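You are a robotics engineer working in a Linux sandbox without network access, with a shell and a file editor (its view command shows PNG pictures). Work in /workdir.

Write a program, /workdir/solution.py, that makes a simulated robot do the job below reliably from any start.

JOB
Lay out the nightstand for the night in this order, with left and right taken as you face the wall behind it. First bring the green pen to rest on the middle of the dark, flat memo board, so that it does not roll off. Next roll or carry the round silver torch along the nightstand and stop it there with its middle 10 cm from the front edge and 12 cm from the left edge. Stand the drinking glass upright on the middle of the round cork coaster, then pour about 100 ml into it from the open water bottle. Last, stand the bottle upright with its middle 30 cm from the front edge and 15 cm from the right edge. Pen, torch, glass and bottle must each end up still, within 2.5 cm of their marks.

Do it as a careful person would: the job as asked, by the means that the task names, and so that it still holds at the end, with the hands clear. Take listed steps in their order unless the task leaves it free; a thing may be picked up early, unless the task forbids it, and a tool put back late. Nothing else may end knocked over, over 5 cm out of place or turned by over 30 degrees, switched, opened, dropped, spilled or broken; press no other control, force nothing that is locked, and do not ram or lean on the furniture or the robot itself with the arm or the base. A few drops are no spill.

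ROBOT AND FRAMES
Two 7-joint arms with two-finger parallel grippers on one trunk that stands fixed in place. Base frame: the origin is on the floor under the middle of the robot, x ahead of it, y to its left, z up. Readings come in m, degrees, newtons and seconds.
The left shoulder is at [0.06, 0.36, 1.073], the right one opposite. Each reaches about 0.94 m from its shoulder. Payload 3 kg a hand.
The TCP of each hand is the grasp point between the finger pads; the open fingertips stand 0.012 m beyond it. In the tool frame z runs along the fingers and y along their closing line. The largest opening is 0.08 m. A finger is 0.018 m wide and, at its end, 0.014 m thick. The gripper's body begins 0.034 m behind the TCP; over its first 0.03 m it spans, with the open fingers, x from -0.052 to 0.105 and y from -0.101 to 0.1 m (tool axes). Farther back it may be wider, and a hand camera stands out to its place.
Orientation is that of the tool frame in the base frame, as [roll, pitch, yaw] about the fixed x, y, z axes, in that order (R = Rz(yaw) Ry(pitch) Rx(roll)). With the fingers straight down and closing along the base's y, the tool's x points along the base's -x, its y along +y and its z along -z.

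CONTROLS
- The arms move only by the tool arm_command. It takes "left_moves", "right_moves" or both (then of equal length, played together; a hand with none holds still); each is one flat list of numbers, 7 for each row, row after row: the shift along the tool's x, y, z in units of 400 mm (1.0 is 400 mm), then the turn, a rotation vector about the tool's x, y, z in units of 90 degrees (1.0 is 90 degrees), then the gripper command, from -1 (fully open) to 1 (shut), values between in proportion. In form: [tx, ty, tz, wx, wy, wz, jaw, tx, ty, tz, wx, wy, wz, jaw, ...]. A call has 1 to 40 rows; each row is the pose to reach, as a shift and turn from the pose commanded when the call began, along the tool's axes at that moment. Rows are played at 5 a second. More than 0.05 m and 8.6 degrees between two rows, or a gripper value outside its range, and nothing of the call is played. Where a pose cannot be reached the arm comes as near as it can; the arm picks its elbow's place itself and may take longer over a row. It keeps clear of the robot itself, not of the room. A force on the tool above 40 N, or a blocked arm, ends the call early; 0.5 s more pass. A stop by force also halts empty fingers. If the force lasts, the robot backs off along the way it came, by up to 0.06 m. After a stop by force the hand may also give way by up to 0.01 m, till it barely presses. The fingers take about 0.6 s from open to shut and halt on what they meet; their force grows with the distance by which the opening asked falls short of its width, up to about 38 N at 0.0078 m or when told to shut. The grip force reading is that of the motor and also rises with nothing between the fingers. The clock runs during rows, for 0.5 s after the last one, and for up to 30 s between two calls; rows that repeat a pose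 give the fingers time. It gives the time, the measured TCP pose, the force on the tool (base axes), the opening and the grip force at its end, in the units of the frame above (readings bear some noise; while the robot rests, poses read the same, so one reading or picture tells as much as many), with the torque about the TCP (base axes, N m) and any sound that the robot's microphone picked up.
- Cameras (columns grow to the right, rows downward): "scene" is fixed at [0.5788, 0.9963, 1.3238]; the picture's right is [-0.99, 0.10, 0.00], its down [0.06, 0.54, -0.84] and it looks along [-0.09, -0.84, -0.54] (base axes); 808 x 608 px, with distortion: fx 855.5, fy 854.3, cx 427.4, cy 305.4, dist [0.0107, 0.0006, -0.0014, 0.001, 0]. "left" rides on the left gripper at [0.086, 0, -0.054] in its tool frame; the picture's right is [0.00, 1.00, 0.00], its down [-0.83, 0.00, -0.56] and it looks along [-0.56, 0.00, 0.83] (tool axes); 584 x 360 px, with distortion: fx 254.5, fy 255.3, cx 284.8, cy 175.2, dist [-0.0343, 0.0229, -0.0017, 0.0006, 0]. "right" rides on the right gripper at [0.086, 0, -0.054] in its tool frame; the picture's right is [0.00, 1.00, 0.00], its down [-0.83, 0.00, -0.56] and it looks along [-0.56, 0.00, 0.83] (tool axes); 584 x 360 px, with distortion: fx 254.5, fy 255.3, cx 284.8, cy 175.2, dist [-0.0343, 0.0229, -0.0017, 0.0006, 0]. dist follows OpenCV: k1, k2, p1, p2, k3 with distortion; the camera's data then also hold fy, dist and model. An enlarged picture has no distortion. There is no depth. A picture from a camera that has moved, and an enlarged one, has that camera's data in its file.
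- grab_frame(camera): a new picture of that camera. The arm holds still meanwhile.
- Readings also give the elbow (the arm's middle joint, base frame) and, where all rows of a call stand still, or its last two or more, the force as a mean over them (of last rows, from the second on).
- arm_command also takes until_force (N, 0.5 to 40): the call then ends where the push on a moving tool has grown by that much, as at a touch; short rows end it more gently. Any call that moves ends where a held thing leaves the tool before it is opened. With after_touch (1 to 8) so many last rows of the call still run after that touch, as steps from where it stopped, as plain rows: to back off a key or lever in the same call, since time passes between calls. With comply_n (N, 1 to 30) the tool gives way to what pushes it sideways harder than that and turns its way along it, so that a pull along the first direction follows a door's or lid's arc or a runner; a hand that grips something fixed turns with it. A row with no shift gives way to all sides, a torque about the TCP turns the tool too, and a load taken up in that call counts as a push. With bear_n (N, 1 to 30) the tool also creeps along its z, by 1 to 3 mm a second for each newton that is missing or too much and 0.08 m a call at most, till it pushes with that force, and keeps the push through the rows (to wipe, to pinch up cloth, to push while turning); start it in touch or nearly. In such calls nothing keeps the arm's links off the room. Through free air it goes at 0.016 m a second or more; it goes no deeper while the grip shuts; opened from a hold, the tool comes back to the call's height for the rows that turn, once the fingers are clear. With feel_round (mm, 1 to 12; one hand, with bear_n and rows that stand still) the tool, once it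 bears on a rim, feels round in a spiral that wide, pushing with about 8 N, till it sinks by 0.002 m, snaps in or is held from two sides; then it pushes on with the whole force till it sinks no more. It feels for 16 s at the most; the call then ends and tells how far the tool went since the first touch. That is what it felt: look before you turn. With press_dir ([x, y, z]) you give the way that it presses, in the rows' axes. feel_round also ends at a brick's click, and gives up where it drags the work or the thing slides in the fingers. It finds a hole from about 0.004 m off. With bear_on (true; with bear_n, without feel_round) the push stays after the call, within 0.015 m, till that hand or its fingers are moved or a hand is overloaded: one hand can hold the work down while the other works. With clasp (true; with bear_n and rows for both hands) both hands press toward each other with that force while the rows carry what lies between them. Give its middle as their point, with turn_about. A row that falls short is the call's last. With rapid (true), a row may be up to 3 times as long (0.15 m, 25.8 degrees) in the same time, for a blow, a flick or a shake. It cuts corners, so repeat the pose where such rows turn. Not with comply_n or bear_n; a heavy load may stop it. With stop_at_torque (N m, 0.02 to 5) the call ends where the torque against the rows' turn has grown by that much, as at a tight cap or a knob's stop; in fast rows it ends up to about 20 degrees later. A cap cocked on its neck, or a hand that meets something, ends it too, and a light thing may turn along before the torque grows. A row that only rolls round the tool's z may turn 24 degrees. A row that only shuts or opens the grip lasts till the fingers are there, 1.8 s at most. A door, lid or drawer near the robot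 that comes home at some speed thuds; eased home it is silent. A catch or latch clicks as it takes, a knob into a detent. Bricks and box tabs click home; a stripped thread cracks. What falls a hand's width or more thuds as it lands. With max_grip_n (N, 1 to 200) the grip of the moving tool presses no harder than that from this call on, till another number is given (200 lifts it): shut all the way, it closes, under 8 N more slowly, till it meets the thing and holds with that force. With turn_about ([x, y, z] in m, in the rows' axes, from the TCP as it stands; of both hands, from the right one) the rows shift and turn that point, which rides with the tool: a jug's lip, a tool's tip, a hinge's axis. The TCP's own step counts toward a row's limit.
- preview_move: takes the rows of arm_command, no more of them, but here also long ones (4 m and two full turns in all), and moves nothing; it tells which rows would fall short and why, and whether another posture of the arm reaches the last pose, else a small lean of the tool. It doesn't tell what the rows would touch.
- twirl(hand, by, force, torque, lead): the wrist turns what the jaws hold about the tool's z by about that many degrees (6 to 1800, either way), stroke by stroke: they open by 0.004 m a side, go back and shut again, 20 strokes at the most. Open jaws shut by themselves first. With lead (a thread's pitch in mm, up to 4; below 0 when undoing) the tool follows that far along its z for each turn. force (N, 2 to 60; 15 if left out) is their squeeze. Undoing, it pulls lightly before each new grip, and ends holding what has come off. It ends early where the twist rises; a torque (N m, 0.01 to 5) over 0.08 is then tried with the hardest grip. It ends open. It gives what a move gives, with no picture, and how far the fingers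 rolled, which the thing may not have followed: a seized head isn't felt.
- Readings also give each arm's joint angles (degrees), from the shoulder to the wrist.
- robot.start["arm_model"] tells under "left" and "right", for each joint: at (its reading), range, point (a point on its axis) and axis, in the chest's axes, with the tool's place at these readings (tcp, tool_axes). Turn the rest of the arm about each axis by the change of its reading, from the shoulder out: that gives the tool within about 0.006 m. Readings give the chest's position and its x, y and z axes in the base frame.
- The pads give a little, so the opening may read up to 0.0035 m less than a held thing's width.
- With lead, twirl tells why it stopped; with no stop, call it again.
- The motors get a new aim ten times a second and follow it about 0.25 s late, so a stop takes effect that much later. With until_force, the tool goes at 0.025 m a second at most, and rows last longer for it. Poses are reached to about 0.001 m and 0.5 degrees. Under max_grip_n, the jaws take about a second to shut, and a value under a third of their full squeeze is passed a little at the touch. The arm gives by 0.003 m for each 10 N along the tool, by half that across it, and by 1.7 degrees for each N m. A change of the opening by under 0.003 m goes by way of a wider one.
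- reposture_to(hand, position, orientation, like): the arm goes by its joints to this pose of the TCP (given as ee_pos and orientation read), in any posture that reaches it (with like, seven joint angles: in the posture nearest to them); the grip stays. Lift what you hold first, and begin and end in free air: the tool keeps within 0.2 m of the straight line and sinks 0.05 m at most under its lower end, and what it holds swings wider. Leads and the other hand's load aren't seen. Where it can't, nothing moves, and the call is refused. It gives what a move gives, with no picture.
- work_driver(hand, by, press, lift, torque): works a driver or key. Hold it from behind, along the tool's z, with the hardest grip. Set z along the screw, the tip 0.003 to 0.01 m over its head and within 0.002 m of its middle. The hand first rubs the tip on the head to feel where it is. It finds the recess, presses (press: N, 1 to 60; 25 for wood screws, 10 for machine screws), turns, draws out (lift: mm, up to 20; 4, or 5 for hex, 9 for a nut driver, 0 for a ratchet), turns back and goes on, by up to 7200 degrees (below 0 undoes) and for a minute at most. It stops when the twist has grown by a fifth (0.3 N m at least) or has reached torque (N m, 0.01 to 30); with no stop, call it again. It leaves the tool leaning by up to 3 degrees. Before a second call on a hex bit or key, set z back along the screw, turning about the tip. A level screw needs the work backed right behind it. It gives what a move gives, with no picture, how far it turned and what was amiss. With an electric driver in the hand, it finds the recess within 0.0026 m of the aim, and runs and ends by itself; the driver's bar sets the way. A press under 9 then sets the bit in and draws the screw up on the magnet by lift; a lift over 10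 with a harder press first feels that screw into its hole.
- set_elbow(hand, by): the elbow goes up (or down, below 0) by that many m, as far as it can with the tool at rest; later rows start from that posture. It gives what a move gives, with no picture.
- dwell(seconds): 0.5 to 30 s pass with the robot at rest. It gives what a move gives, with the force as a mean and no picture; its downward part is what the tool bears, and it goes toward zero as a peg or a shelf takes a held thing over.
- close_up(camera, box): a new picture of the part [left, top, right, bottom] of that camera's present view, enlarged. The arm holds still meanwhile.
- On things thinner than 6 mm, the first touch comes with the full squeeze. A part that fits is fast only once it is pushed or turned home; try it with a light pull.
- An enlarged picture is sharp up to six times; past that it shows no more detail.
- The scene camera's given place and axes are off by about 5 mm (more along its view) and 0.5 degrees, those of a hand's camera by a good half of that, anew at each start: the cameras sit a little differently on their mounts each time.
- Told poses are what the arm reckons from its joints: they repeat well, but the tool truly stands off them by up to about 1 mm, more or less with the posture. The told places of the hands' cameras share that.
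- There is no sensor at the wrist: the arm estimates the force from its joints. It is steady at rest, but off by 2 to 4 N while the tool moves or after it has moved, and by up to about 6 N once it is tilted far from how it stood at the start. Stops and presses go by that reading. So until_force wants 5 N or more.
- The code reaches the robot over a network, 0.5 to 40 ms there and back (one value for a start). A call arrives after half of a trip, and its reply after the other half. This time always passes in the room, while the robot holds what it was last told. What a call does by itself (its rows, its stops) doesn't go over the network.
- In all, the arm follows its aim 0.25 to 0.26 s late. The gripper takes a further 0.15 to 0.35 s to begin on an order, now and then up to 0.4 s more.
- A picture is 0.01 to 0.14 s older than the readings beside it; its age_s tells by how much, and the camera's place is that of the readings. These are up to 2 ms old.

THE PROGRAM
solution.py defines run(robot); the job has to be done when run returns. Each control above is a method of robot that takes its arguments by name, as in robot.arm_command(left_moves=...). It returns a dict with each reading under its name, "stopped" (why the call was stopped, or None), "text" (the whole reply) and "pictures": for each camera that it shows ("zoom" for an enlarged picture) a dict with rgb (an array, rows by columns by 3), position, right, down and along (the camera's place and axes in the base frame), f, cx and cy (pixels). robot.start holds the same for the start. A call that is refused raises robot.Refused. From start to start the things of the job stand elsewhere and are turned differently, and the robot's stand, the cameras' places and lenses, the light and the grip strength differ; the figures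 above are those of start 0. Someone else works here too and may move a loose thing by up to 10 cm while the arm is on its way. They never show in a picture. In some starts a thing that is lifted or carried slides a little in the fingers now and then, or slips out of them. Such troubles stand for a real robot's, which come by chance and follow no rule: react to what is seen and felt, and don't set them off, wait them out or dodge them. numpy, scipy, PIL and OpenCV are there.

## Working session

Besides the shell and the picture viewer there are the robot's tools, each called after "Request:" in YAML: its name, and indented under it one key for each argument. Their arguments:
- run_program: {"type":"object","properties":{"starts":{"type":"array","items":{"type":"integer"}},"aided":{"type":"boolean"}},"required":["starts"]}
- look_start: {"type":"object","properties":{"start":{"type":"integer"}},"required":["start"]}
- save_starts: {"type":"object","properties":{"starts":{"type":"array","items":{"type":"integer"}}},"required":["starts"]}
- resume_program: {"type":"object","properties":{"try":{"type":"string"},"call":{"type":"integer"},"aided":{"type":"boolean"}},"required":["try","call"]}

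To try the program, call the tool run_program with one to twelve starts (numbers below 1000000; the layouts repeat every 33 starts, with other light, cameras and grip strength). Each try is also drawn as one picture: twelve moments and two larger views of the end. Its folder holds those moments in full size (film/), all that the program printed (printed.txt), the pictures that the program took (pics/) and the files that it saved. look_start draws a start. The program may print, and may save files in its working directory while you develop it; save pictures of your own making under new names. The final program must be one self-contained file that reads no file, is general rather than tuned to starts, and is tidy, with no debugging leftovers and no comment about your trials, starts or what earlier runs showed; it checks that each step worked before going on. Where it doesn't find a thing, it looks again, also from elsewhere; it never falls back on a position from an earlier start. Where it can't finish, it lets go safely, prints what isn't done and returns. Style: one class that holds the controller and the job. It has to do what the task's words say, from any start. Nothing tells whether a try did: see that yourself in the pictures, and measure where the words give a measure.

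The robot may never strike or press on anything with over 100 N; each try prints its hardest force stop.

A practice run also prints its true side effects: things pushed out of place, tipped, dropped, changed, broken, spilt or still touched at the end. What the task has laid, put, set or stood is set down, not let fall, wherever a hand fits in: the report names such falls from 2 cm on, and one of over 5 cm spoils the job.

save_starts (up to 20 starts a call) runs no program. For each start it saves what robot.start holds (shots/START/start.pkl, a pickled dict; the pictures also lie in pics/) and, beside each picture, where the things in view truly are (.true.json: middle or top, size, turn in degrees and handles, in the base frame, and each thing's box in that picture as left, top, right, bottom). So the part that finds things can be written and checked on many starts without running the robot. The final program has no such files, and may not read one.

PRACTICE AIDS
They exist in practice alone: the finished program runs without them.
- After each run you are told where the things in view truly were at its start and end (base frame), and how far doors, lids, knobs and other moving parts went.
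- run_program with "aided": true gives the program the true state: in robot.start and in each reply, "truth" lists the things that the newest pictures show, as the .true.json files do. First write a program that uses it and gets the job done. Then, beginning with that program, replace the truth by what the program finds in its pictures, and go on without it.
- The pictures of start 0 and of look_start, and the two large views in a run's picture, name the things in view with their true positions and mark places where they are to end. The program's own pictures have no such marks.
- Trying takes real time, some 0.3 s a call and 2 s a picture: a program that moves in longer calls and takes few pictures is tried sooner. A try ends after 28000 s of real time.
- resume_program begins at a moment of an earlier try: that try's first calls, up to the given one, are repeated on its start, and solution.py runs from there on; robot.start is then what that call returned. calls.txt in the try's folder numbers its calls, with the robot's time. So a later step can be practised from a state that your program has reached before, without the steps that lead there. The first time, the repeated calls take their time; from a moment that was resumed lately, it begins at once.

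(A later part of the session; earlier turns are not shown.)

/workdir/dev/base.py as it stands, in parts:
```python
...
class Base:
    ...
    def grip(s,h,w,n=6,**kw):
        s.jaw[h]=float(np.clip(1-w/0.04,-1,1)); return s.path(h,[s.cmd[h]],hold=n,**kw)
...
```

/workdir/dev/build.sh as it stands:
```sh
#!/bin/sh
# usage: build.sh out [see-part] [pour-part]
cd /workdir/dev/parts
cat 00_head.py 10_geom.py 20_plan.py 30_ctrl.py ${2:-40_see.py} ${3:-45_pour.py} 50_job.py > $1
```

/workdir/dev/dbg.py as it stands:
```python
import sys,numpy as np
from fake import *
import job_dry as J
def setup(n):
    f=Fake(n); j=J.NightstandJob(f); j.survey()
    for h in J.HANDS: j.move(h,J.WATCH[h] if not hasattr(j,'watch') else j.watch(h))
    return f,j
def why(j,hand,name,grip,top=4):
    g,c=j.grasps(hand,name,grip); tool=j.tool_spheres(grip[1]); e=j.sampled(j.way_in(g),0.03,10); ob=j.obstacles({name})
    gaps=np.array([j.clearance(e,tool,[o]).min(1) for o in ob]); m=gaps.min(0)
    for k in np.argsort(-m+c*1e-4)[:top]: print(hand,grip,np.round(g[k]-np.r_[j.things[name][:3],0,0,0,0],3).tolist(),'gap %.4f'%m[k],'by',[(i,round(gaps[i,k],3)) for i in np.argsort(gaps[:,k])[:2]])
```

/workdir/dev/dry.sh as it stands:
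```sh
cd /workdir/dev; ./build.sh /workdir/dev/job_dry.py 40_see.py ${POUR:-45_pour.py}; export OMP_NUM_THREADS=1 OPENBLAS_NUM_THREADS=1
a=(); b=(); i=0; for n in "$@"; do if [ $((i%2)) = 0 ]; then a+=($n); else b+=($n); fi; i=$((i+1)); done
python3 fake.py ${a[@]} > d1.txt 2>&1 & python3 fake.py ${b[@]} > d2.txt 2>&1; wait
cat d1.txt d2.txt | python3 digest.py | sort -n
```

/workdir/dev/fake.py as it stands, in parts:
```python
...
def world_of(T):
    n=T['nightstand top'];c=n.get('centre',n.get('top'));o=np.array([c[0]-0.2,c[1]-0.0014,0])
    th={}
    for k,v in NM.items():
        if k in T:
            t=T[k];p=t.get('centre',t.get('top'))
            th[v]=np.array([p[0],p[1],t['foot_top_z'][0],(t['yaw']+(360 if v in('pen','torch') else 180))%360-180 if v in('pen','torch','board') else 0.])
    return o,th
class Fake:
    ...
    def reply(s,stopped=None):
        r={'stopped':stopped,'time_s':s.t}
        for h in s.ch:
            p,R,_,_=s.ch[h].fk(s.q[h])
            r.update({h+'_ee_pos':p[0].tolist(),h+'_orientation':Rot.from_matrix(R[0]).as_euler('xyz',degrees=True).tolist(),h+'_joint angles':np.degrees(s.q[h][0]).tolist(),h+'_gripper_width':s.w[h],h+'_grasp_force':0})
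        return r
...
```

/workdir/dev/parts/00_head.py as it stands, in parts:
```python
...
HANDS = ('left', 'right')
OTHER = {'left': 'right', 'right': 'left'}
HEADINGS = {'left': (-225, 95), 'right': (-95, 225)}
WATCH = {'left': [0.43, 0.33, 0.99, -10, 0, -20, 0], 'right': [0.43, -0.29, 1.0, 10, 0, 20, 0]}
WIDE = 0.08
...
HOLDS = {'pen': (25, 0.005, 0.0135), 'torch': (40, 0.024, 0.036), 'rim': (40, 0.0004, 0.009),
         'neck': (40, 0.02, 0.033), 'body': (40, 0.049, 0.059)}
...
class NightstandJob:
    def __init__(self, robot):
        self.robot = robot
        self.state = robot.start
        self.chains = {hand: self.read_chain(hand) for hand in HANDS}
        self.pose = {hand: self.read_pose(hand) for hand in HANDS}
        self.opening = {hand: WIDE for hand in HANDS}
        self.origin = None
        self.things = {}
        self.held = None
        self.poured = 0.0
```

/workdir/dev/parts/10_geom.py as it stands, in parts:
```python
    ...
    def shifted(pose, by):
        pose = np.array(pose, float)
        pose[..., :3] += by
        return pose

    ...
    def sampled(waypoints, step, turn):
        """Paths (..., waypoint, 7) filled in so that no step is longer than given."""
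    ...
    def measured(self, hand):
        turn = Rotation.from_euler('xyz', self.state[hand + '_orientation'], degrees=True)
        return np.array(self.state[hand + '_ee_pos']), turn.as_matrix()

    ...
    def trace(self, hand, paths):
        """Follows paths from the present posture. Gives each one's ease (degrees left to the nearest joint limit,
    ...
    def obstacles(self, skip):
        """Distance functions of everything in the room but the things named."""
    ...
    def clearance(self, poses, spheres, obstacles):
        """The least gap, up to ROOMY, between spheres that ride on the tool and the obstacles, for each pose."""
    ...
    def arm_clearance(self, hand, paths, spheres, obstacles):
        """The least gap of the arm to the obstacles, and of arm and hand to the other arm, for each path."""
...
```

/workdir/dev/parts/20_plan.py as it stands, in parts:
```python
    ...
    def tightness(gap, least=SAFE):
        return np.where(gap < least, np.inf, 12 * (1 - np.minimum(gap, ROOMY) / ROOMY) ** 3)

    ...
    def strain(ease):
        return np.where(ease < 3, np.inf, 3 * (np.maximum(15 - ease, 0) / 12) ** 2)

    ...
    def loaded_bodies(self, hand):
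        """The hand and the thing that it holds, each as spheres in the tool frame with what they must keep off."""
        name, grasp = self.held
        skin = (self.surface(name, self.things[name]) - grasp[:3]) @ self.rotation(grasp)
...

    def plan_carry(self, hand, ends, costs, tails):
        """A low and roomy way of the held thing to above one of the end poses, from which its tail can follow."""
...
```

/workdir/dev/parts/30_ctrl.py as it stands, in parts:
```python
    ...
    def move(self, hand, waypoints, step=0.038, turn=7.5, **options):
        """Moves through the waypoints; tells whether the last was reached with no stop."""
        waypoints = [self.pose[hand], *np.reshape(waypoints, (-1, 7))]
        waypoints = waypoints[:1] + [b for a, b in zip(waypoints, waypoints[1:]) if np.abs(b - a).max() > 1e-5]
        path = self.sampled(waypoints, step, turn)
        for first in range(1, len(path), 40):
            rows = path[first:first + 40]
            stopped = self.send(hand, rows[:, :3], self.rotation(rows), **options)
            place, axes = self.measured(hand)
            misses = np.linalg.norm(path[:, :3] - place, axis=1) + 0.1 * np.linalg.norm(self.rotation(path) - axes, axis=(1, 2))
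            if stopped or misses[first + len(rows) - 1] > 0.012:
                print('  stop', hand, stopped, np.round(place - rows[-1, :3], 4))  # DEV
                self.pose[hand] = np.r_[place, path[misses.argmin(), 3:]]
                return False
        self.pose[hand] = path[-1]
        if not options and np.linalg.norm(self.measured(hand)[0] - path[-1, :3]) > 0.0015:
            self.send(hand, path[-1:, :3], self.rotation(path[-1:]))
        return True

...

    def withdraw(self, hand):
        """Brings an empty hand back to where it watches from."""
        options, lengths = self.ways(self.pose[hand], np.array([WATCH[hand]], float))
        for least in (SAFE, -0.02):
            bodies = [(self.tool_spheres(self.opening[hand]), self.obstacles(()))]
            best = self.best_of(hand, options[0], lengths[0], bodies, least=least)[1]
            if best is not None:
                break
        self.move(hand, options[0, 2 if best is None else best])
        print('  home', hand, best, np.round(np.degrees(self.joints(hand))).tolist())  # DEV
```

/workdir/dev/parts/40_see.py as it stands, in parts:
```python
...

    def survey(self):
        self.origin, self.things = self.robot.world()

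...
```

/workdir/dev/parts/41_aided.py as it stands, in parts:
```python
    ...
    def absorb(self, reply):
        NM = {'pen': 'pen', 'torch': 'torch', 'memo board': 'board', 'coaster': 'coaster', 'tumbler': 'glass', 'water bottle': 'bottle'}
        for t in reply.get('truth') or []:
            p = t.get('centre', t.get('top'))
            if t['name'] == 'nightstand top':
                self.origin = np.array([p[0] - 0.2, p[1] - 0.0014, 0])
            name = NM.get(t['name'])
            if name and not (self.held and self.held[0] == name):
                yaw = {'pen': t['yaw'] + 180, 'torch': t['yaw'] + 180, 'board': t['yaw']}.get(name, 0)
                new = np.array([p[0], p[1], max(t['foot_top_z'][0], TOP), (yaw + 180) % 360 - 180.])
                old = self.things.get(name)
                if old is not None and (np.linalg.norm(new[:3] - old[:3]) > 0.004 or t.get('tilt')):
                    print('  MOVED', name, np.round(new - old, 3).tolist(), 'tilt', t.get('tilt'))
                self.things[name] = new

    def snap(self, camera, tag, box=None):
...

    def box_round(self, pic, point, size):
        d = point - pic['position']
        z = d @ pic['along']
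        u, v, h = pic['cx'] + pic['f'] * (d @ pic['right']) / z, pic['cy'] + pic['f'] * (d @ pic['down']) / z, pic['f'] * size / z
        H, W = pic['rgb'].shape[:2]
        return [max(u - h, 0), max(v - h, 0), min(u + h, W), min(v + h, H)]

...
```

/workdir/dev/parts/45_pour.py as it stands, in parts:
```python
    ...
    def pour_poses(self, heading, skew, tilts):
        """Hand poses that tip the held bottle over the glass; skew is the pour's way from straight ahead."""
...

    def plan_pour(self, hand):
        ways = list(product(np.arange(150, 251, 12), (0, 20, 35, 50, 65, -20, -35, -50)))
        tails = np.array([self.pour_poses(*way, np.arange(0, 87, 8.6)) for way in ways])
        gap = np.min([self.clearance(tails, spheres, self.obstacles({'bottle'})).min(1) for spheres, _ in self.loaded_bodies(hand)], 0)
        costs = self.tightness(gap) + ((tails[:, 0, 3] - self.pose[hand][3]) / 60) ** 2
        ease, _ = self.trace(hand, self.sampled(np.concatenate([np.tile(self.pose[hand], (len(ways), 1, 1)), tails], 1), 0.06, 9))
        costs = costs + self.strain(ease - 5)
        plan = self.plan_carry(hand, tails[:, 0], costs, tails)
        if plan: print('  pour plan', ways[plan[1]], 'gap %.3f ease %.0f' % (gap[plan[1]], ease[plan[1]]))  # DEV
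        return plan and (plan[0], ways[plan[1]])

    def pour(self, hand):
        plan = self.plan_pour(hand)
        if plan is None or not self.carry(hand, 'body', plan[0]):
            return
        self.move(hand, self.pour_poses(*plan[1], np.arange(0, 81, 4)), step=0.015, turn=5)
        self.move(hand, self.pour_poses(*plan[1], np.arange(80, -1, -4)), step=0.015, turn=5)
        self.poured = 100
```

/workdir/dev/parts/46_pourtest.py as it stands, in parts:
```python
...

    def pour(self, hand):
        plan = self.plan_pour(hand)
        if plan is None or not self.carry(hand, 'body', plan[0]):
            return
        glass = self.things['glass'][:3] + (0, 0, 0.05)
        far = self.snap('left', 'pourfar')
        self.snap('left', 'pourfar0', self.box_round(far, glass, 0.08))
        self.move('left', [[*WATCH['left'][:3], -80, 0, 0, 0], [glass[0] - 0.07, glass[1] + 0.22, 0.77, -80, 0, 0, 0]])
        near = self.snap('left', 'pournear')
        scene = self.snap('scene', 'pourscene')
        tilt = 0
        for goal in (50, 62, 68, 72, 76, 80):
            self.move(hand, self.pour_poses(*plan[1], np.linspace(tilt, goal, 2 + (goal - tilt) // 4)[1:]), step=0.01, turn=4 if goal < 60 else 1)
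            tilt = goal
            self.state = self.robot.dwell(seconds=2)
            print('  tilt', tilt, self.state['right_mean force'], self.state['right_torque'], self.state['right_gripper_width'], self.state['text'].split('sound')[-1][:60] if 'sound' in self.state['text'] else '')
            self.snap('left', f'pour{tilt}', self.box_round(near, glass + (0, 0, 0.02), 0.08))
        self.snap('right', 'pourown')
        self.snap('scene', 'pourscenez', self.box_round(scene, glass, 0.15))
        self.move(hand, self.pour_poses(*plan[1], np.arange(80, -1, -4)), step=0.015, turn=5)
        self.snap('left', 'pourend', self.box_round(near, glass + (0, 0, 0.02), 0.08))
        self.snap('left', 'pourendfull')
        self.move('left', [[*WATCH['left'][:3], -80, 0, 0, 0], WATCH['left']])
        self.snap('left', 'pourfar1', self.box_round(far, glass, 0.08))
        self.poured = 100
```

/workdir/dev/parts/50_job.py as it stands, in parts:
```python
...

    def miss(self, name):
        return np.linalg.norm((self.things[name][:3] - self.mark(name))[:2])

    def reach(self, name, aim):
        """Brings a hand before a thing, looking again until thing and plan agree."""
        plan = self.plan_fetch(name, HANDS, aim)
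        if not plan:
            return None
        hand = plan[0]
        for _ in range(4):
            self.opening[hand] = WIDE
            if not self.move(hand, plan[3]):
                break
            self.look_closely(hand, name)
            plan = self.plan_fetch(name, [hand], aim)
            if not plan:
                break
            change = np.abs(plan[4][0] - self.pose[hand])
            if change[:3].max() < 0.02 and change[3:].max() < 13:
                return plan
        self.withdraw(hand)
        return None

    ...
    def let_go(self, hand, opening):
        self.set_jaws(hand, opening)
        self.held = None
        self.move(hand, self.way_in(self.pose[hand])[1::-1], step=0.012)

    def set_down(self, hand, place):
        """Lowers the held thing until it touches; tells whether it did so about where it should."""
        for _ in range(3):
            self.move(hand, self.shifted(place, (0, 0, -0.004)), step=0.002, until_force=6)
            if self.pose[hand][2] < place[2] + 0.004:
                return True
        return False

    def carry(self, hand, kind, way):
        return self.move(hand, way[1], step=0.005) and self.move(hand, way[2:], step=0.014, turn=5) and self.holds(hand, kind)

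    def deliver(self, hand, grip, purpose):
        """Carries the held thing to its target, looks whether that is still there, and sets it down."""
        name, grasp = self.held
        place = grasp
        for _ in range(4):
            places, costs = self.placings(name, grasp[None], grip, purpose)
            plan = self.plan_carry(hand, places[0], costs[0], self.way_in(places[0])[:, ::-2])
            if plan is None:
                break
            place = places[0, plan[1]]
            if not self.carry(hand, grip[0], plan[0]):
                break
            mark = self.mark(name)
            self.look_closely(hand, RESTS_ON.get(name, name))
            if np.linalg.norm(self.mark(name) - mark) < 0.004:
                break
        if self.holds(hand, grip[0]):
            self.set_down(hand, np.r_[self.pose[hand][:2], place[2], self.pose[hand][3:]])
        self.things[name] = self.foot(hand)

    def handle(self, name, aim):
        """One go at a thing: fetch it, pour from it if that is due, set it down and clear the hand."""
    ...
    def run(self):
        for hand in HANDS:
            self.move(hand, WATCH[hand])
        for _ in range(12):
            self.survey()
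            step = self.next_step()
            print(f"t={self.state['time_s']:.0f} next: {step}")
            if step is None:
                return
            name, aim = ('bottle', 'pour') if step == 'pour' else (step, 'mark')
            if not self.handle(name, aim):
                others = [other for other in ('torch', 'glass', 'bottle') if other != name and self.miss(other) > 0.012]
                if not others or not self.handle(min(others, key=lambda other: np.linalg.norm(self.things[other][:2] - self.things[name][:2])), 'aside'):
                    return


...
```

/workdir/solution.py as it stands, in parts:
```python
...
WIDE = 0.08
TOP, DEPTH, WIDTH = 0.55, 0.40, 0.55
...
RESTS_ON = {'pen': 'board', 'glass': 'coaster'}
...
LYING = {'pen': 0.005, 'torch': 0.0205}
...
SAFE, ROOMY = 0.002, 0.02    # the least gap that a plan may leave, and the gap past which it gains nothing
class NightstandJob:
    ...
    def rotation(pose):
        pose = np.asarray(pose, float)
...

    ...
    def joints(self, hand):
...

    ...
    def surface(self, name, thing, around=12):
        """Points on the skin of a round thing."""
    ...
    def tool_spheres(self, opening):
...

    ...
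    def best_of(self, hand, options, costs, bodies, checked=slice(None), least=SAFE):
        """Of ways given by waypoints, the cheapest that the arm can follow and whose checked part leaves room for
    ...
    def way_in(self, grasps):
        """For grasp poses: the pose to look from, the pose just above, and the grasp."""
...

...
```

```bash
cd /workdir/dev; sed -i "s/t\['foot_top_z'\]\[0\],/max(t['foot_top_z'][0],0.55),/" fake.py; cd parts; python3 - <<'E'
def sub(f,a,b):
    s=open(f).read(); assert s.count(a)==1,(f,a,s.count(a)); open(f,'w').write(s.replace(a,b))
sub('00_head.py',"WATCH = {'left': [0.43, 0.33, 0.99, -10, 0, -20, 0], 'right': [0.43, -0.29, 1.0, 10, 0, 20, 0]}",
 "WATCH = {'left': [0.09, 0.3, 0.99, -10, 0, -20, 0], 'right': [0.09, -0.27, 1.0, 10, 0, 20, 0]}    # from the front edge")
sub('00_head.py',"self.origin = None","self.origin = np.array([0.38, 0.0, 0.0])")
sub('30_ctrl.py','''    def withdraw(self, hand):''','''    def watch(self, hand):
        return self.shifted(WATCH[hand], self.origin)

    def withdraw(self, hand):''')
sub('30_ctrl.py',"np.array([WATCH[hand]], float)","self.watch(hand)[None]")
sub('30_ctrl.py',"print('  stop', hand, stopped, np.round(place - rows[-1, :3], 4))","print('  stop', hand, str(stopped)[:110].replace('the force on the tool changed by as much as was asked', 'TOUCH').split(';')[0], np.round(place - rows[-1, :3], 4), self.state[hand + '_contact_force'])")
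sub('50_job.py','''        for hand in HANDS:
            self.move(hand, WATCH[hand])
''','''        self.find_nightstand()
''')
sub('50_job.py','''            if self.pose[hand][2] < place[2] + 0.004:
                return True
''','''            if self.pose[hand][2] < place[2] + 0.004:
                self.move(hand, self.shifted(self.pose[hand], (0, 0, 0.0015)), max_grip_n=HOLDS[kind][0])
                print('  eased', self.state[hand + '_contact_force'], np.round(self.measured(hand)[0] - place[:3], 4))  # DEV
                return True
''')
sub('50_job.py',"def set_down(self, hand, place):","def set_down(self, hand, kind, place):")
sub('50_job.py',"self.set_down(hand, np.r_","self.set_down(hand, grip[0], np.r_")
sub('40_see.py','''    def survey(self):''','''    def find_nightstand(self):
        self.survey()
        for hand in HANDS:
            self.move(hand, self.watch(hand))

    def survey(self):''')
s=open('45_pour.py').read()
i=s.index('    def plan_pour'); j=s.index('    def pour(self')
s=s[:i]+'''    def plan_pour(self, hand):
        """The way to beside the glass, and a heading and skew that pour clear of it and in the other hand's sight."""
        ways = np.array(list(product(np.arange(138, 235, 12), (-50, -35, -20, 0, 20, 35, 50, 65, 80))))
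        tails = np.array([self.pour_poses(*way, np.arange(0, 87, 8.6)) for way in ways])
        bodies = self.loaded_bodies(hand)
        gap = np.min([self.clearance(tails, spheres, self.obstacles({'bottle'})).min(1) for spheres, _ in bodies], 0)
        foot, eye = self.things['glass'][:3] + (0, 0, 0.03), self.camera(OTHER[hand])['position']
        sight = (eye - foot) / np.linalg.norm(eye - foot)

        def off_sight(points):
            along = np.maximum((points - foot) @ sight, 0.04)
            return np.linalg.norm(points - foot - along[..., None] * sight, axis=-1) - 0.025

        ease, arm = self.trace(hand, self.sampled(np.insert(tails, 0, self.pose[hand], 1), 0.06, 9))
        view = np.minimum(self.clearance(tails[:, -3:], bodies[0][0], [off_sight]).min(1),
                          (off_sight(arm[:, -3:, :, :3]) - arm[:, -3:, :, 3]).min((1, 2)))
        costs = (self.tightness(gap) + self.strain(ease - 3) + ((ways[:, 0] - self.pose[hand][3]) / 60) ** 2
                 + np.interp(view, (-0.02, 0.015), (6, 0)))
        plan = self.plan_carry(hand, tails[:, 0], costs, tails)
        if plan: print('  pour plan', ways[plan[1]].tolist(), 'gap %.3f ease %.0f v%.0f' % (gap[plan[1]], ease[plan[1]], view[plan[1]] * 1000))  # DEV
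        return plan and (plan[0], ways[plan[1]])

'''+s[j:]
open('45_pour.py','w').write(s)
sub('30_ctrl.py','''    def watch(self, hand):''','''    def camera(self, hand):
        """Where a hand's camera is now, as its picture would tell it."""
        start, (place, turn) = self.robot.start, self.measured(hand)
        first = start['pictures'][hand]
        change = turn @ Rotation.from_euler('xyz', start[hand + '_orientation'], degrees=True).as_matrix().T
        moved = {key: change @ first[key] for key in ('right', 'down', 'along')}
        return dict(first, **moved, position=place + change @ np.subtract(first['position'], start[hand + '_ee_pos']))

    def watch(self, hand):''')
E
cd ..; sed -i "s/h+'_grasp_force':0/h+'_grasp_force':0,h+'_contact_force':0/" fake.py; bash dry.sh $(seq 0 32) | sed 's/^\( *[0-9]*\).*\(| bot R body\)/\1 \2/'
```

```text
 0 | bot R body 5.6 h186 p-64 c8^26 P[186,65]g10e12v13 c5^26 > None sim 115 cpu 5
 1 | bot R body 3.4 h174 p-64 c8^26 P[186,65]g10e21v12 c4^26 > None sim 112 cpu 4
 2 | bot R body 2.6 h180 p-58 c6^26 P[186,65]g10e15v14 c3^26 > None sim 115 cpu 6
 3 | bot R body 4.4 h168 p-58 c8^26 P[186,65]g08e14v13 c3^26 > None sim 115 cpu 6
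 4 | bot R body 3.6 h186 p-58 c5^26 P[186,65]g10e13v12 c4^26 > None sim 132 cpu 6
 5 | bot R body 2.9 h138 p-58 c5^26 P[186,65]g10e23v14 c3^26 > None sim 132 cpu 7
 6 | bot R body 4.6 h168 p-58 c7^26 P[186,65]g09e18v13 c3^26 > None sim 113 cpu 7
 7 | bot R body 3.7 h180 p-58 c6^26 P[186,65]g08e24v14 c3^26 > None sim 117 cpu 5
 8 | bot R body 2.3 h150 p-58 c7^26 P[186,65]g08e21v14 c3^26 > None sim 114 cpu 5
 9 | bot R body 3.0 h138 p-58 c6^26 P[186,65]g09e25v14 c3^26 > None sim 136 cpu 13
10 | bot R body 2.2 h162 p-58 c9^26 P[186,65]g08e10v14 c4^26 > None sim 114 cpu 7
11 | bot R body 5.9 h144 p-58 c5^26 P[186,65]g10e19v13 c3^26 > None sim 133 cpu 9
12 | bot R body 2.6 h174 p-58 c11^26 P[174,65]g08e20v-10 c3^26 > None sim 115 cpu 9
13 | bot R body 2.9 h138 p-58 c11^26 P[162,50]g10e21v-41 c4^26 > None sim 137 cpu 9
14 | bot R body 2.1 h144 p-58 c6^26 P[186,65]g10e27v11 c3^26 > None sim 135 cpu 11
15 | bot R body 2.2 h162 p-58 c7^26 P[186,65]g10e11v13 c3^26 > None sim 107 cpu 10
16 | bot R body 3.0 h138 p-58 c6^26 P[186,65]g08e18v14 c3^26 > None sim 138 cpu 9
17 | bot R body 2.9 h138 p-58 c5^26 P[186,65]g10e26v14 c3^26 > None sim 131 cpu 6
18 | bot R body 3.5 h186 p-58 c6^26 P[186,65]g10e18v3 c4^26 > None sim 138 cpu 10
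19 | bot R body 2.9 h138 p-58 c5^26 P[186,65]g10e28v13 c3^26 > None sim 139 cpu 8
20 | bot R body 2.7 h138 p-58 c11^26 P[138,65]g10e24v-70 c4^26 > None sim 143 cpu 11
21 | bot R body 2.9 h138 p-58 c6^26 P[186,65]g08e26v13 c3^26 > None sim 131 cpu 16
22 | bot R body 3.0 h138 p-58 c5^26 P[186,65]g10e18v14 c3^26 > None sim 134 cpu 14
23 | bot R body 4.0 h168 p-58 c9^26 P[186,65]g09e9v14 c4^26 > None sim 115 cpu 12
24 | bot R body 4.9 h138 p-58 c12^26 P[150,50]g10e13v-38 c6^26 > None sim 144 cpu 16
25 | pen L 0.0 h-90 p0 c3 | tor R 0.7 h90 p0 c3 | gla L 1.0 h-25 p28 c3 > pour sim 77 cpu 4
26 | bot R body 2.8 h156 p-58 c6^26 P[186,65]g10e20v14 c3^26 > None sim 131 cpu 7
27 | bot R body 3.0 h138 p-58 c5^26 P[186,65]g10e19v14 c3^26 > None sim 137 cpu 9
28 | bot R body 2.2 h144 p-58 c6^26 P[186,65]g08e18v14 c3^26 > None sim 142 cpu 7
29 | bot R body 4.0 h168 p-58 c8^26 P[186,65]g10e9v13 c4^26 > None sim 113 cpu 5
30 | bot R body 5.9 h144 p-58 c10^26 P[186,65]g08e9v14 c4^26 > None sim 113 cpu 10
31 | bot R body 2.2 h162 p-58 c6^26 P[186,65]g09e21v13 c3^26 > None sim 135 cpu 8
32 | bot R body 6.1 h156 p-58 c7^26 P[186,65]g09e20v13 c3^26 > None sim 129 cpu 11
```

```bash
cd /workdir/dev/parts; python3 - <<'E'
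def sub(f,a,b):
    s=open(f).read(); assert s.count(a)==1,(f,a,s.count(a)); open(f,'w').write(s.replace(a,b))
sub('45_pour.py',"self.camera(OTHER[hand])['position']","self.lookout()[:3] + self.rotation(self.lookout()) @ (0.086, 0, -0.054)")
sub('45_pour.py','''    def plan_pour(self, hand):''','''    def lookout(self):
        """The left hand's pose for seeing the water rise in the glass."""
        glass = self.things['glass']
        back = max(0.04, glass[0] - self.origin[0] - 0.15)
        return np.array([glass[0] - back, glass[1] + 0.22, 0.755, np.degrees(np.arctan2(-0.22, back)), 0, 0, 0])

    def plan_pour(self, hand):''')
s=open('45_pour.py').read()
i=s.index('    def pour(self')
head=s[:i]
open('45_pour.py','w').write(head+'''    def pour(self, hand):
        plan = self.plan_pour(hand)
        if plan is None or not self.carry(hand, 'body', plan[0]):
            return
        self.travel('left', self.lookout())
        tilting = self.pour_poses(*plan[1], np.arange(0, 87, 8.6))[None]
        if self.best_of(hand, tilting, np.zeros(1), self.loaded_bodies(hand)[:1], least=0)[1] is None:
            print('  pour plan FARLOOK')
            self.withdraw('left')
        self.move(hand, self.pour_poses(*plan[1], np.arange(0, 81, 4)), step=0.015, turn=5)
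        self.move(hand, self.pour_poses(*plan[1], np.arange(80, -1, -4)), step=0.015, turn=5)
        self.withdraw('left')
        self.poured = 100

''')
sub('30_ctrl.py','''    def withdraw(self, hand):
        """Brings an empty hand back to where it watches from."""
        options, lengths = self.ways(self.pose[hand], self.watch(hand)[None])
        for least in (SAFE, -0.02):
            bodies = [(self.tool_spheres(self.opening[hand]), self.obstacles(()))]
            best = self.best_of(hand, options[0], lengths[0], bodies, least=least)[1]
            if best is not None:
                break
        self.move(hand, options[0, 2 if best is None else best])
        print('  home', hand, best, np.round(np.degrees(self.joints(hand))).tolist())  # DEV
''','''    def travel(self, hand, end, least=SAFE):
        """Moves an empty hand to a pose by a free way, if there is one."""
        options, lengths = self.ways(self.pose[hand], end[None])
        bodies = [(self.tool_spheres(self.opening[hand]), self.obstacles(()))]
        best = self.best_of(hand, options[0], lengths[0], bodies, least=least)[1]
        return best is not None and self.move(hand, options[0, best])

    def withdraw(self, hand):
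        """Brings an empty hand back to where it watches from."""
        self.opening[hand] = max(self.opening[hand], WIDE * (self.pose[hand][2] > 0.75))
        if not self.travel(hand, self.watch(hand), least=-0.02):
            self.move(hand, self.ways(self.pose[hand], self.watch(hand)[None])[0][0, 2])
        print('  home', hand, np.round(np.degrees(self.joints(hand))).tolist())  # DEV
''')
sub('30_ctrl.py','''        self.opening[hand] = max(self.opening[hand], WIDE * (self.pose[hand][2] > 0.75))
''','')
sub('50_job.py','''        self.move(hand, self.way_in(self.pose[hand])[1::-1], step=0.012)
''','''        self.move(hand, self.way_in(self.pose[hand])[1::-1], step=0.012)
        self.opening[hand] = WIDE
''')
sub('50_job.py','''            self.opening[hand] = WIDE
            if not self.move(hand, plan[3]):''','''            if not self.move(hand, plan[3]):''')
open('46_pourtest.py','w').write(head+'''    def pour(self, hand):
        plan = self.plan_pour(hand)
        if plan is None or not self.carry(hand, 'body', plan[0]):
            return
        self.snap('right', 'ring')
        self.travel('left', self.lookout())
        tilting = self.pour_poses(*plan[1], np.arange(0, 87, 8.6))[None]
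        if self.best_of(hand, tilting, np.zeros(1), self.loaded_bodies(hand)[:1], least=0)[1] is None:
            print('  pour plan FARLOOK')
            self.withdraw('left')
        self.snap('left', 'lookout')
        glass = self.things['glass']
        box = self.box_round('left', self.surface('glass', glass), 0.15)
        tilt = 0
        for goal in (50, 74, 79, 82.5):
            self.move(hand, self.pour_poses(*plan[1], np.linspace(tilt, goal, 2 + int(goal - tilt) // 4)[1:]), step=0.01, turn=4 if goal < 60 else 1)
            tilt = goal
            if tilt > 50: self.state = self.robot.dwell(seconds=2)
            self.snap('left', f'pour{tilt:.0f}', box)
            if tilt in (50, 79): self.snap('right', f'ring{tilt}')
        self.move(hand, self.pour_poses(*plan[1], np.linspace(tilt, 0, 21)[1:]), step=0.015, turn=5)
        self.snap('left', 'pourend', box)
        self.withdraw('left')
        self.poured = 100

''')
s=open('41_aided.py').read()
s=s.replace(" or t.get('tilt')):"," or name not in LYING and t.get('tilt')):")
i=s.index('    def box_round')
s=s[:i]+'''    def box_round(self, hand, points, margin):
        pic = self.camera(hand)
        d = points - pic['position']
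        uv = np.c_[d @ pic['right'], d @ pic['down']] / (d @ pic['along'])[:, None] * pic['f'] + (pic['cx'], pic['cy'])
        low, high = uv.min(0), uv.max(0)
        pad = margin * (high - low).max()
        return [*np.maximum(low - pad, 0), *np.minimum(high + pad, pic['rgb'].shape[1::-1])]

    def find_nightstand(self):
        self.absorb(self.robot.start)
        true, self.origin = self.origin, np.array([0.38, 0.0, 0.0])
        for hand in HANDS:
            self.move(hand, self.watch(hand))
        for hand in HANDS:
            self.snap(hand, 'first')
        for hand in HANDS:
            self.move(hand, self.watch(hand))

    def survey(self):
        corners = self.origin + np.array([(-0.02, -0.3, TOP), (-0.02, 0.3, TOP), (0.41, -0.28, TOP), (0.3, 0.25, TOP), (0.4, -0.15, 0.73), (0.4, 0.07, 0.73)])
        for hand in HANDS:
            self.snap(hand, 'survey', self.box_round(hand, corners, 0.0))

    def look_closely(self, hand, name):
        self.snap(hand, ('over_' if self.held else 'near_') + name)
        if self.held and name in RESTS_ON.values():
            self.snap(OTHER[hand], 'side_' + name, self.box_round(OTHER[hand], self.things[name][:3] + [(-0.1, -0.1, 0), (0.1, 0.1, 0), (0.1, -0.1, 0), (-0.1, 0.1, 0)], 0.1))

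'''
open('41_aided.py','w').write(s)
sub('50_job.py','''    def miss(self, name):''','''    def miss(self, name):''')
E
cd ..; bash dry.sh $(seq 0 32) | sed 's/^\( *[0-9]*\).*\(| bot R body\)/\1 \2/' | cut -c1-100 | awk '{printf "%s\n",$0}' | sed 's/| bot R body//; s/ > None sim.*//' | paste - - ; grep -c FARLOOK d1.txt d2.txt; ./build.sh /workdir/solution.py 41_aided.py 46_pourtest.py
```

```text
 0  5.6 h186 p-64 c7^26 P[162,65]g10e21v20 PFARLOOK c5^26	 1  3.4 h174 p-64 c8^26 P[174,50]g10e27v20 PFARLOOK c4^26
 2  2.6 h180 p-58 c6^26 P[186,50]g10e17v20 PFARLOOK c3^26	 3  4.4 h168 p-58 c6^26 P[174,65]g10e18v20 PFARLOOK c4^26
 4  3.6 h186 p-58 c5^26 P[186,65]g10e13v20 PFARLOOK c4^26	 5  2.9 h138 p-58 c4 P[174,50]g10e17v20 PFARLOOK c3
 6  4.6 h168 p-58 c7^26 P[174,50]g09e21v20 PFARLOOK c4^26	 7  3.7 h180 p-58 c6^26 P[174,50]g10e24v20 PFARLOOK c4^26
 8  2.3 h150 p-58 c6^26 P[162,50]g10e21v15 PFARLOOK c4^26	 9  3.0 h138 p-58 c5^26 P[174,50]g09e18v20 PFARLOOK c4^26
10  2.2 h162 p-58 c6^26 P[162,65]g10e28v18 PFARLOOK c3^26	11  5.9 h144 p-58 c5^26 P[174,65]g10e27v20 PFARLOOK c3^26
12  2.6 h174 p-58 c6^26 P[174,50]g10e20v20 PFARLOOK c4^26	13  2.9 h138 p-58 c5^26 P[162,50]g10e21v15 PFARLOOK c4^26
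14  2.1 h144 p-58 c5^26 P[162,50]g10e20v20 PFARLOOK c4^26	15  2.2 h162 p-58 c6^26 P[174,65]g10e23v20 PFARLOOK c3^26
16  3.0 h138 p-58 c5^26 P[162,65]g10e25v18 PFARLOOK c4^26	17  2.9 h138 p-58 c4 P[162,50]g10e18v15 PFARLOOK c3
18  3.5 h186 p-58 c4^26 P[186,65]g10e18v20 PFARLOOK c4^26	19  2.9 h138 p-58 c5^26 P[162,65]g10e24v18 PFARLOOK c4^26
20  2.7 h138 p-58 c5^26 P[162,50]g10e21v15 PFARLOOK c4^26	21  2.9 h138 p-58 c5^26 P[174,50]g10e18v20 PFARLOOK c4^26
22  3.0 h138 p-58 c5^26 P[162,65]g10e25v18 PFARLOOK c4^26	23  4.0 h168 p-58 c7^26 P[174,50]g09e25v20 PFARLOOK c4^26
24  4.9 h138 p-58 c8^26 P[162,50]g10e9v15 PFARLOOK c6^26	25 | pen L 0.0 h-90 p0 c3 | tor R 0.7 h90 p0 c3 | gla L 1.0 h-25 p28 c3 > pour sim 77 cpu 5
26  2.8 h156 p-58 c6^26 P[186,65]g10e20v20 c3^26	27  3.0 h138 p-58 c5^26 P[186,65]g10e19v20 c3^26
28  2.2 h144 p-58 c3 P[162,50]g10e30v15 PFARLOOK c4^26	29  4.0 h168 p-58 c7^26 P[162,50]g10e30v15 PFARLOOK c4^26
30  5.9 h144 p-58 c6^26 P[174,65]g10e21v20 PFARLOOK c3^26	31  2.2 h162 p-58 c6^26 P[162,65]g10e23v18 PFARLOOK c3^26
32  6.1 h156 p-58 c6^26 P[174,65]g10e28v20 PFARLOOK c4^26	
d1.txt:16
d2.txt:14
```

```bash
cd /workdir/dev; python3 - <<'E' 2>&1 | tail -12
from dbg import *
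f,j=setup(10)
f.th['glass']=np.r_[f.th['coaster'][:2],0.556,0]; f.th['pen'][:3]=f.th['board'][:3]+[0,0,0.007]; f.th['torch'][:2]=f.o[:2]+[0.1,0.155]; j.survey()
def pour(hand):
    plan=j.plan_pour(hand); j.carry(hand,'body',plan[0]); print(j.travel('left',j.lookout()))
    t=j.pour_poses(*plan[1], np.arange(0, 87, 8.6))[None]
    p=j.sampled(t,0.06,12); ease,arm=j.trace(hand,p); b=j.loaded_bodies(hand)
    print(ease,j.clearance(p,*b[0]).round(3),j.arm_clearance(hand,p,arm,b[0][1]))
    print([round(float((g(arm[...,:3])-arm[...,3]).min()),3) for g in b[0][1]])
    print(arm[0,-1].round(2)); sys.exit()
j.pour=pour; j.handle('bottle','pour')
E
```

```text
  carry bottle: cost 6.1 rise 0.026 turn 0
  pour plan [162, 65] gap 0.010 ease 28 v18
True
[29.88918829] [[0.012 0.013 0.018 0.015 0.011 0.013 0.013 0.015 0.019 0.019 0.017]] [-0.04103228]
[0.282, 0.271, 0.19, 0.158, 0.159, 0.226, 0.234, 0.17, 0.174, 0.211, 0.222, 0.322, 0.118, 0.219, 0.212, 0.213, 0.219, 0.181, 0.126]
[[ 0.46  0.04  0.83  0.06]
 [ 0.38  0.04  0.8   0.06]
 [ 0.36  0.    0.87  0.06]
 [ 0.34 -0.03  0.94  0.06]
 [ 0.35 -0.06  1.02  0.08]
 [ 0.31 -0.09  1.08  0.08]
 [ 0.28 -0.13  1.14  0.08]]
```

```bash
cd /workdir/dev/parts; sed -i 's/glass\[1\] + 0.22, 0.755, np.degrees(np.arctan2(-0.22, back))/glass[1] + 0.29, 0.775, np.degrees(np.arctan2(-0.29, back))/' 45_pour.py 46_pourtest.py; cd ..; bash dry.sh 0 4 8 10 13 20 24 28 29 30 17 5| sed 's/^\( *[0-9]*\).*\(| bot R body\)/\1 \2/' | cut -c1-100 | sed 's/| bot R body//; s/ > None sim.*//' | paste - - ; ./build.sh /workdir/solution.py 41_aided.py 46_pourtest.py
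```

```text
 0  5.6 h186 p-64 c7^26 P[162,65]g10e21v20 c5^26	 4  3.6 h186 p-58 c5^26 P[186,65]g10e13v20 c4^26
 5  2.9 h138 p-58 c4 P[174,50]g10e17v20 c3	 8  2.3 h150 p-58 c6^26 P[162,50]g10e21v20 c4^26
10  2.2 h162 p-58 c6^26 P[174,35]g10e28v20 c4^26	13  2.9 h138 p-58 c5^26 P[162,50]g10e21v20 c4^26
17  2.9 h138 p-58 c4 P[162,50]g10e18v20 c3	20  2.7 h138 p-58 c5^26 P[162,50]g10e21v20 c4^26
24  4.9 h138 p-58 c7^26 P[150,65]g10e13v3 c6^26	28  2.2 h144 p-58 c3 P[162,50]g10e30v20 c4^26
29  4.0 h168 p-58 c7^26 P[162,50]g10e30v20 c4^26	30  5.9 h144 p-58 c6^26 P[174,65]g10e21v20 c3^26
```

```bash
cd /workdir/dev; cat > parts/05_log.py <<'E'
import builtins


def print(*a):
    with open('log.txt', 'a') as f:
        builtins.print(*a, file=f)


E
cat > buildlog.sh <<'E'
#!/bin/sh
/workdir/dev/build.sh /workdir/solution.py "$@"
cat /workdir/dev/parts/05_log.py >> /workdir/solution.py
E
chmod +x buildlog.sh; ./buildlog.sh 41_aided.py 46_pourtest.py
```

```text
(no output)
```

Request:
run_program:
  starts: [41,51,57,64]
  aided: true

```text
start 41: the program ran to its end; ended at 158 s after 100 calls; force stops 0; side effects: none; picture: runs/008_start41/film.png
truly, at the start (base frame, m): pen middle [0.428, 0.009, 0.555], turned -90.0 degrees; memo board middle [0.54, -0.15, 0.554], turned 0.0 degrees; torch middle [0.449, -0.174, 0.572], turned -90.0 degrees; nightstand top top [0.59, 0.026, 0.55], turned -90.0 degrees; tumbler middle [0.758, -0.089, 0.596], turned 27.0 degrees; coaster middle [0.59, 0.01, 0.553], turned -90.0 degrees; water bottle middle [0.741, 0.019, 0.637], turned -8.0 degrees; make-up-room switch middle [0.792, 0.162, 0.823], turned to -3.5 degrees (shut -4.0, open 4.0); left lamp switch middle [0.792, 0.11, 0.823], turned to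 -3.5 degrees (shut -4.0, open 4.0); do-not-disturb switch middle [0.792, 0.196, 0.823], turned to -3.5 degrees (shut -4.0, open 4.0); right lamp switch middle [0.792, 0.076, 0.823], turned to -3.5 degrees (shut -4.0, open 4.0); master switch middle [0.792, 0.007, 0.823], turned to 3.5 degrees (shut -4.0, open 4.0); near pillow middle [0.713, -0.543, 0.695]; telephone speaker key middle [0.606, 0.124, 0.581], slid to -0.0 (shut 0.0, open 0.002); telephone redial key middle [0.606, 0.161, 0.581], slid to -0.0 (shut 0.0, open 0.002); telephone key 0 middle [0.628, 0.145, 0.583], slid to -0.0 (shut 0.0, open 0.002)
truly, at the end (base frame, m): pen middle [0.539, -0.15, 0.562], turned -90.0 degrees; memo board middle [0.54, -0.15, 0.554], turned 0.0 degrees; torch middle [0.492, 0.181, 0.572], turned -61.0 degrees; nightstand top top [0.59, 0.026, 0.55], turned -90.0 degrees; tumbler middle [0.59, 0.009, 0.602], turned 40.0 degrees; coaster middle [0.59, 0.01, 0.553], turned -90.0 degrees; water bottle middle [0.69, -0.101, 0.637], turned 6.0 degrees; do-not-disturb switch middle [0.792, 0.196, 0.823], turned to -3.5 degrees (shut -4.0, open 4.0); make-up-room switch middle [0.792, 0.162, 0.823], turned to -3.5 degrees (shut -4.0, open 4.0); left lamp switch middle [0.792, 0.11, 0.823], turned to -3.5 degrees (shut -4.0, open 4.0); right lamp switch middle [0.792, 0.076, 0.823], turned to -3.5 degrees (shut -4.0, open 4.0); tote bag middle [0.485, -0.588, 0.724]; master switch middle [0.792, 0.007, 0.823], turned to 3.5 degrees (shut -4.0, open 4.0); left pillow middle [0.684, 0.608, 0.721]
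truly, parts that move: make-up-room switch turns from -4 (shut) to 4 (open) degrees: -3.5 at the start, -3.5 to -3.5 on the way, -3.5 at the end; left lamp switch turns from -4 (shut) to 4 (open) degrees: -3.5 at the start, -3.5 to -3.5 on the way, -3.5 at the end; do-not-disturb switch turns from -4 (shut) to 4 (open) degrees: -3.5 at the start, -3.5 to -3.5 on the way, -3.5 at the end; right lamp switch turns from -4 (shut) to 4 (open) degrees: -3.5 at the start, -3.5 to -3.5 on the way, -3.5 at the end; master switch turns from -4 (shut) to 4 (open) degrees: 3.5 at the start, 3.5 to 3.5 on the way, 3.5 at the end; telephone speaker key slides from 0 (shut) to 2 (open) mm: -0 at the start, -0 to -0 on the way, -0 at the end; telephone redial key slides from 0 (shut) to 2 (open) mm: -0 at the start, -0 to -0 on the way, -0 at the end; telephone key 0 slides from 0 (shut) to 2 (open) mm: -0 at the start, -0 to -0 on the way, -0 at the end

start 51: the program ran to its end; ended at 227 s after 143 calls; force stops 0; side effects: none; picture: runs/008_start51/film.png
truly, at the start (base frame, m): pen middle [0.461, 0.105, 0.555], turned -90.0 degrees; memo board middle [0.556, -0.104, 0.554], turned 124.0 degrees; torch middle [0.502, 0.092, 0.572], turned -90.0 degrees; nightstand top top [0.64, 0.077, 0.55], turned -90.0 degrees; tumbler middle [0.73, -0.04, 0.596], turned -90.0 degrees; coaster middle [0.699, 0.068, 0.553], turned 2.0 degrees; water bottle middle [0.816, 0.027, 0.637], turned 16.0 degrees; do-not-disturb switch middle [0.842, 0.246, 0.823], turned to -3.5 degrees (shut -4.0, open 4.0); make-up-room switch middle [0.842, 0.212, 0.823], turned to -3.5 degrees (shut -4.0, open 4.0); left lamp switch middle [0.842, 0.16, 0.823], turned to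 -3.5 degrees (shut -4.0, open 4.0); master switch middle [0.842, 0.057, 0.823], turned to 3.5 degrees (shut -4.0, open 4.0); right lamp switch middle [0.842, 0.126, 0.823], turned to -3.5 degrees (shut -4.0, open 4.0); telephone redial key middle [0.656, 0.211, 0.581], slid to -0.0 (shut 0.0, open 0.002); telephone key star middle [0.678, 0.214, 0.583], slid to -0.0 (shut 0.0, open 0.002); telephone speaker key middle [0.656, 0.174, 0.581], slid to -0.0 (shut 0.0, open 0.002); telephone key 0 middle [0.678, 0.196, 0.583], slid to -0.0 (shut 0.0, open 0.002)
truly, at the end (base frame, m): pen middle [0.555, -0.104, 0.562], turned -131.0 degrees; memo board middle [0.556, -0.104, 0.554], turned 124.0 degrees; torch middle [0.542, 0.229, 0.572], turned -91.0 degrees; nightstand top top [0.64, 0.077, 0.55], turned -90.0 degrees; tumbler middle [0.699, 0.071, 0.602], turned -90.0 degrees; coaster middle [0.699, 0.068, 0.553], turned 2.0 degrees; water bottle middle [0.742, -0.049, 0.637], turned -31.0 degrees; do-not-disturb switch middle [0.842, 0.246, 0.823], turned to -3.5 degrees (shut -4.0, open 4.0); make-up-room switch middle [0.842, 0.212, 0.823], turned to -3.5 degrees (shut -4.0, open 4.0); left lamp switch middle [0.842, 0.16, 0.823], turned to -3.5 degrees (shut -4.0, open 4.0); right lamp switch middle [0.842, 0.126, 0.823], turned to -3.5 degrees (shut -4.0, open 4.0); tote bag middle [0.536, -0.538, 0.724]; master switch middle [0.842, 0.057, 0.823], turned to 3.5 degrees (shut -4.0, open 4.0); left pillow middle [0.734, 0.658, 0.721]
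truly, parts that move: do-not-disturb switch turns from -4 (shut) to 4 (open) degrees: -3.5 at the start, -3.5 to -3.5 on the way, -3.5 at the end; make-up-room switch turns from -4 (shut) to 4 (open) degrees: -3.5 at the start, -3.5 to -3.5 on the way, -3.5 at the end; left lamp switch turns from -4 (shut) to 4 (open) degrees: -3.5 at the start, -3.5 to -3.5 on the way, -3.5 at the end; master switch turns from -4 (shut) to 4 (open) degrees: 3.5 at the start, 3.5 to 3.5 on the way, 3.5 at the end; right lamp switch turns from -4 (shut) to 4 (open) degrees: -3.5 at the start, -3.5 to -3.5 on the way, -3.5 at the end; telephone redial key slides from 0 (shut) to 2 (open) mm: -0 at the start, -0 to -0 on the way, -0 at the end; telephone key star slides from 0 (shut) to 2 (open) mm: -0 at the start, -0 to -0 on the way, -0 at the end; telephone speaker key slides from 0 (shut) to 2 (open) mm: -0 at the start, -0 to -0 on the way, -0 at the end

start 57: the program ran to its end; ended at 196 s after 116 calls; force stops 0; side effects: none; picture: runs/008_start57/film.png
truly, at the start (base frame, m): pen middle [0.603, 0.145, 0.555], turned -90.0 degrees; memo board middle [0.59, -0.2, 0.554], turned 0.0 degrees; torch middle [0.471, -0.155, 0.572], turned -90.0 degrees; nightstand top top [0.64, -0.023, 0.55], turned -90.0 degrees; tumbler middle [0.75, -0.11, 0.596], turned 172.0 degrees; coaster middle [0.64, -0.04, 0.553], turned -90.0 degrees; water bottle middle [0.786, -0.006, 0.637], turned -95.0 degrees; do-not-disturb switch middle [0.842, 0.146, 0.823], turned to -3.5 degrees (shut -4.0, open 4.0); make-up-room switch middle [0.842, 0.112, 0.823], turned to -3.5 degrees (shut -4.0, open 4.0); left lamp switch middle [0.842, 0.06, 0.823], turned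 to -3.5 degrees (shut -4.0, open 4.0); master switch middle [0.842, -0.043, 0.823], turned to 3.5 degrees (shut -4.0, open 4.0); right lamp switch middle [0.842, 0.026, 0.823], turned to -3.5 degrees (shut -4.0, open 4.0); telephone handset middle [0.731, 0.161, 0.602], turned -90.0 degrees; tote bag middle [0.536, -0.638, 0.724]; telephone redial key middle [0.656, 0.111, 0.581], slid to -0.0 (shut 0.0, open 0.002); telephone key star middle [0.678, 0.114, 0.583], slid to -0.0 (shut 0.0, open 0.002)
truly, at the end (base frame, m): pen middle [0.589, -0.201, 0.562], turned -90.0 degrees; memo board middle [0.59, -0.2, 0.554], turned 0.0 degrees; torch middle [0.541, 0.13, 0.572], turned -92.0 degrees; nightstand top top [0.64, -0.023, 0.55], turned -90.0 degrees; tumbler middle [0.644, -0.042, 0.602], turned -172.0 degrees; coaster middle [0.64, -0.039, 0.553], turned -90.0 degrees; water bottle middle [0.74, -0.151, 0.637], turned -93.0 degrees; do-not-disturb switch middle [0.842, 0.146, 0.823], turned to -3.5 degrees (shut -4.0, open 4.0); left lamp switch middle [0.842, 0.06, 0.823], turned to -3.5 degrees (shut -4.0, open 4.0); right lamp switch middle [0.842, 0.026, 0.823], turned to -3.5 degrees (shut -4.0, open 4.0); tote bag middle [0.536, -0.638, 0.724]; master switch middle [0.842, -0.043, 0.823], turned to 3.5 degrees (shut -4.0, open 4.0); left pillow middle [0.734, 0.558, 0.721]
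truly, parts that move: do-not-disturb switch turns from -4 (shut) to 4 (open) degrees: -3.5 at the start, -3.5 to -3.5 on the way, -3.5 at the end; make-up-room switch turns from -4 (shut) to 4 (open) degrees: -3.5 at the start, -3.5 to -3.5 on the way, -3.5 at the end; left lamp switch turns from -4 (shut) to 4 (open) degrees: -3.5 at the start, -3.5 to -3.5 on the way, -3.5 at the end; master switch turns from -4 (shut) to 4 (open) degrees: 3.5 at the start, 3.5 to 3.5 on the way, 3.5 at the end; right lamp switch turns from -4 (shut) to 4 (open) degrees: -3.5 at the start, -3.5 to -3.5 on the way, -3.5 at the end; telephone redial key slides from 0 (shut) to 2 (open) mm: -0 at the start, -0 to -0 on the way, -0 at the end; telephone key star slides from 0 (shut) to 2 (open) mm: -0 at the start, -0 to -0 on the way, -0 at the end; telephone speaker key slides from 0 (shut) to 2 (open) mm: -0 at the start, -0 to -0 on the way, -0 at the end

start 64: the program ran to its end; ended at 184 s after 112 calls; force stops 0; side effects: none; picture: runs/008_start64/film.png
truly, at the start (base frame, m): pen middle [0.541, 0.233, 0.555], turned -90.0 degrees; memo board middle [0.54, -0.15, 0.554], turned 0.0 degrees; torch middle [0.422, 0.035, 0.572], turned -90.0 degrees; nightstand top top [0.59, 0.027, 0.55], turned -90.0 degrees; tumbler middle [0.654, -0.102, 0.596], turned 91.0 degrees; coaster middle [0.59, 0.01, 0.553], turned -90.0 degrees; water bottle middle [0.748, 0.035, 0.637], turned 158.0 degrees; do-not-disturb switch middle [0.792, 0.196, 0.823], turned to -3.5 degrees (shut -4.0, open 4.0); make-up-room switch middle [0.792, 0.162, 0.823], turned to -3.5 degrees (shut -4.0, open 4.0); left lamp switch middle [0.792, 0.11, 0.823], turned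 to -3.5 degrees (shut -4.0, open 4.0); right lamp switch middle [0.792, 0.076, 0.823], turned to -3.5 degrees (shut -4.0, open 4.0); master switch middle [0.792, 0.007, 0.823], turned to 3.5 degrees (shut -4.0, open 4.0); telephone handset middle [0.681, 0.211, 0.602], turned -90.0 degrees; telephone key 7 middle [0.646, 0.164, 0.585], slid to -0.0 (shut 0.0, open 0.002); telephone key star middle [0.628, 0.164, 0.583], slid to -0.0 (shut 0.0, open 0.002); telephone key 4 middle [0.663, 0.164, 0.587], slid to -0.0 (shut 0.0, open 0.002)
truly, at the end (base frame, m): pen middle [0.539, -0.149, 0.562], turned -120.0 degrees; memo board middle [0.54, -0.15, 0.554], turned 0.0 degrees; torch middle [0.491, 0.181, 0.572], turned -92.0 degrees; nightstand top top [0.59, 0.027, 0.55], turned -90.0 degrees; tumbler middle [0.589, 0.011, 0.602], turned 75.0 degrees; coaster middle [0.59, 0.01, 0.553], turned -90.0 degrees; water bottle middle [0.691, -0.099, 0.637], turned 158.0 degrees; left lamp switch middle [0.792, 0.11, 0.823], turned to -3.5 degrees (shut -4.0, open 4.0); right lamp switch middle [0.792, 0.076, 0.823], turned to -3.5 degrees (shut -4.0, open 4.0); tote bag middle [0.486, -0.588, 0.724]; master switch middle [0.792, 0.007, 0.823], turned to 3.5 degrees (shut -4.0, open 4.0); left pillow middle [0.684, 0.608, 0.721]
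truly, parts that move: do-not-disturb switch turns from -4 (shut) to 4 (open) degrees: -3.5 at the start, -3.5 to -3.5 on the way, -3.5 at the end; make-up-room switch turns from -4 (shut) to 4 (open) degrees: -3.5 at the start, -3.5 to -3.5 on the way, -3.5 at the end; left lamp switch turns from -4 (shut) to 4 (open) degrees: -3.5 at the start, -3.5 to -3.5 on the way, -3.5 at the end; right lamp switch turns from -4 (shut) to 4 (open) degrees: -3.5 at the start, -3.5 to -3.5 on the way, -3.5 at the end; master switch turns from -4 (shut) to 4 (open) degrees: 3.5 at the start, 3.5 to 3.5 on the way, 3.5 at the end; telephone key 7 slides from 0 (shut) to 2 (open) mm: -0 at the start, -0 to -0 on the way, -0 at the end; telephone key star slides from 0 (shut) to 2 (open) mm: -0 at the start, -0 to -0 on the way, -0 at the end; telephone key 4 slides from 0 (shut) to 2 (open) mm: -0 at the start, -0 to -0 on the way, -0 at the end
```

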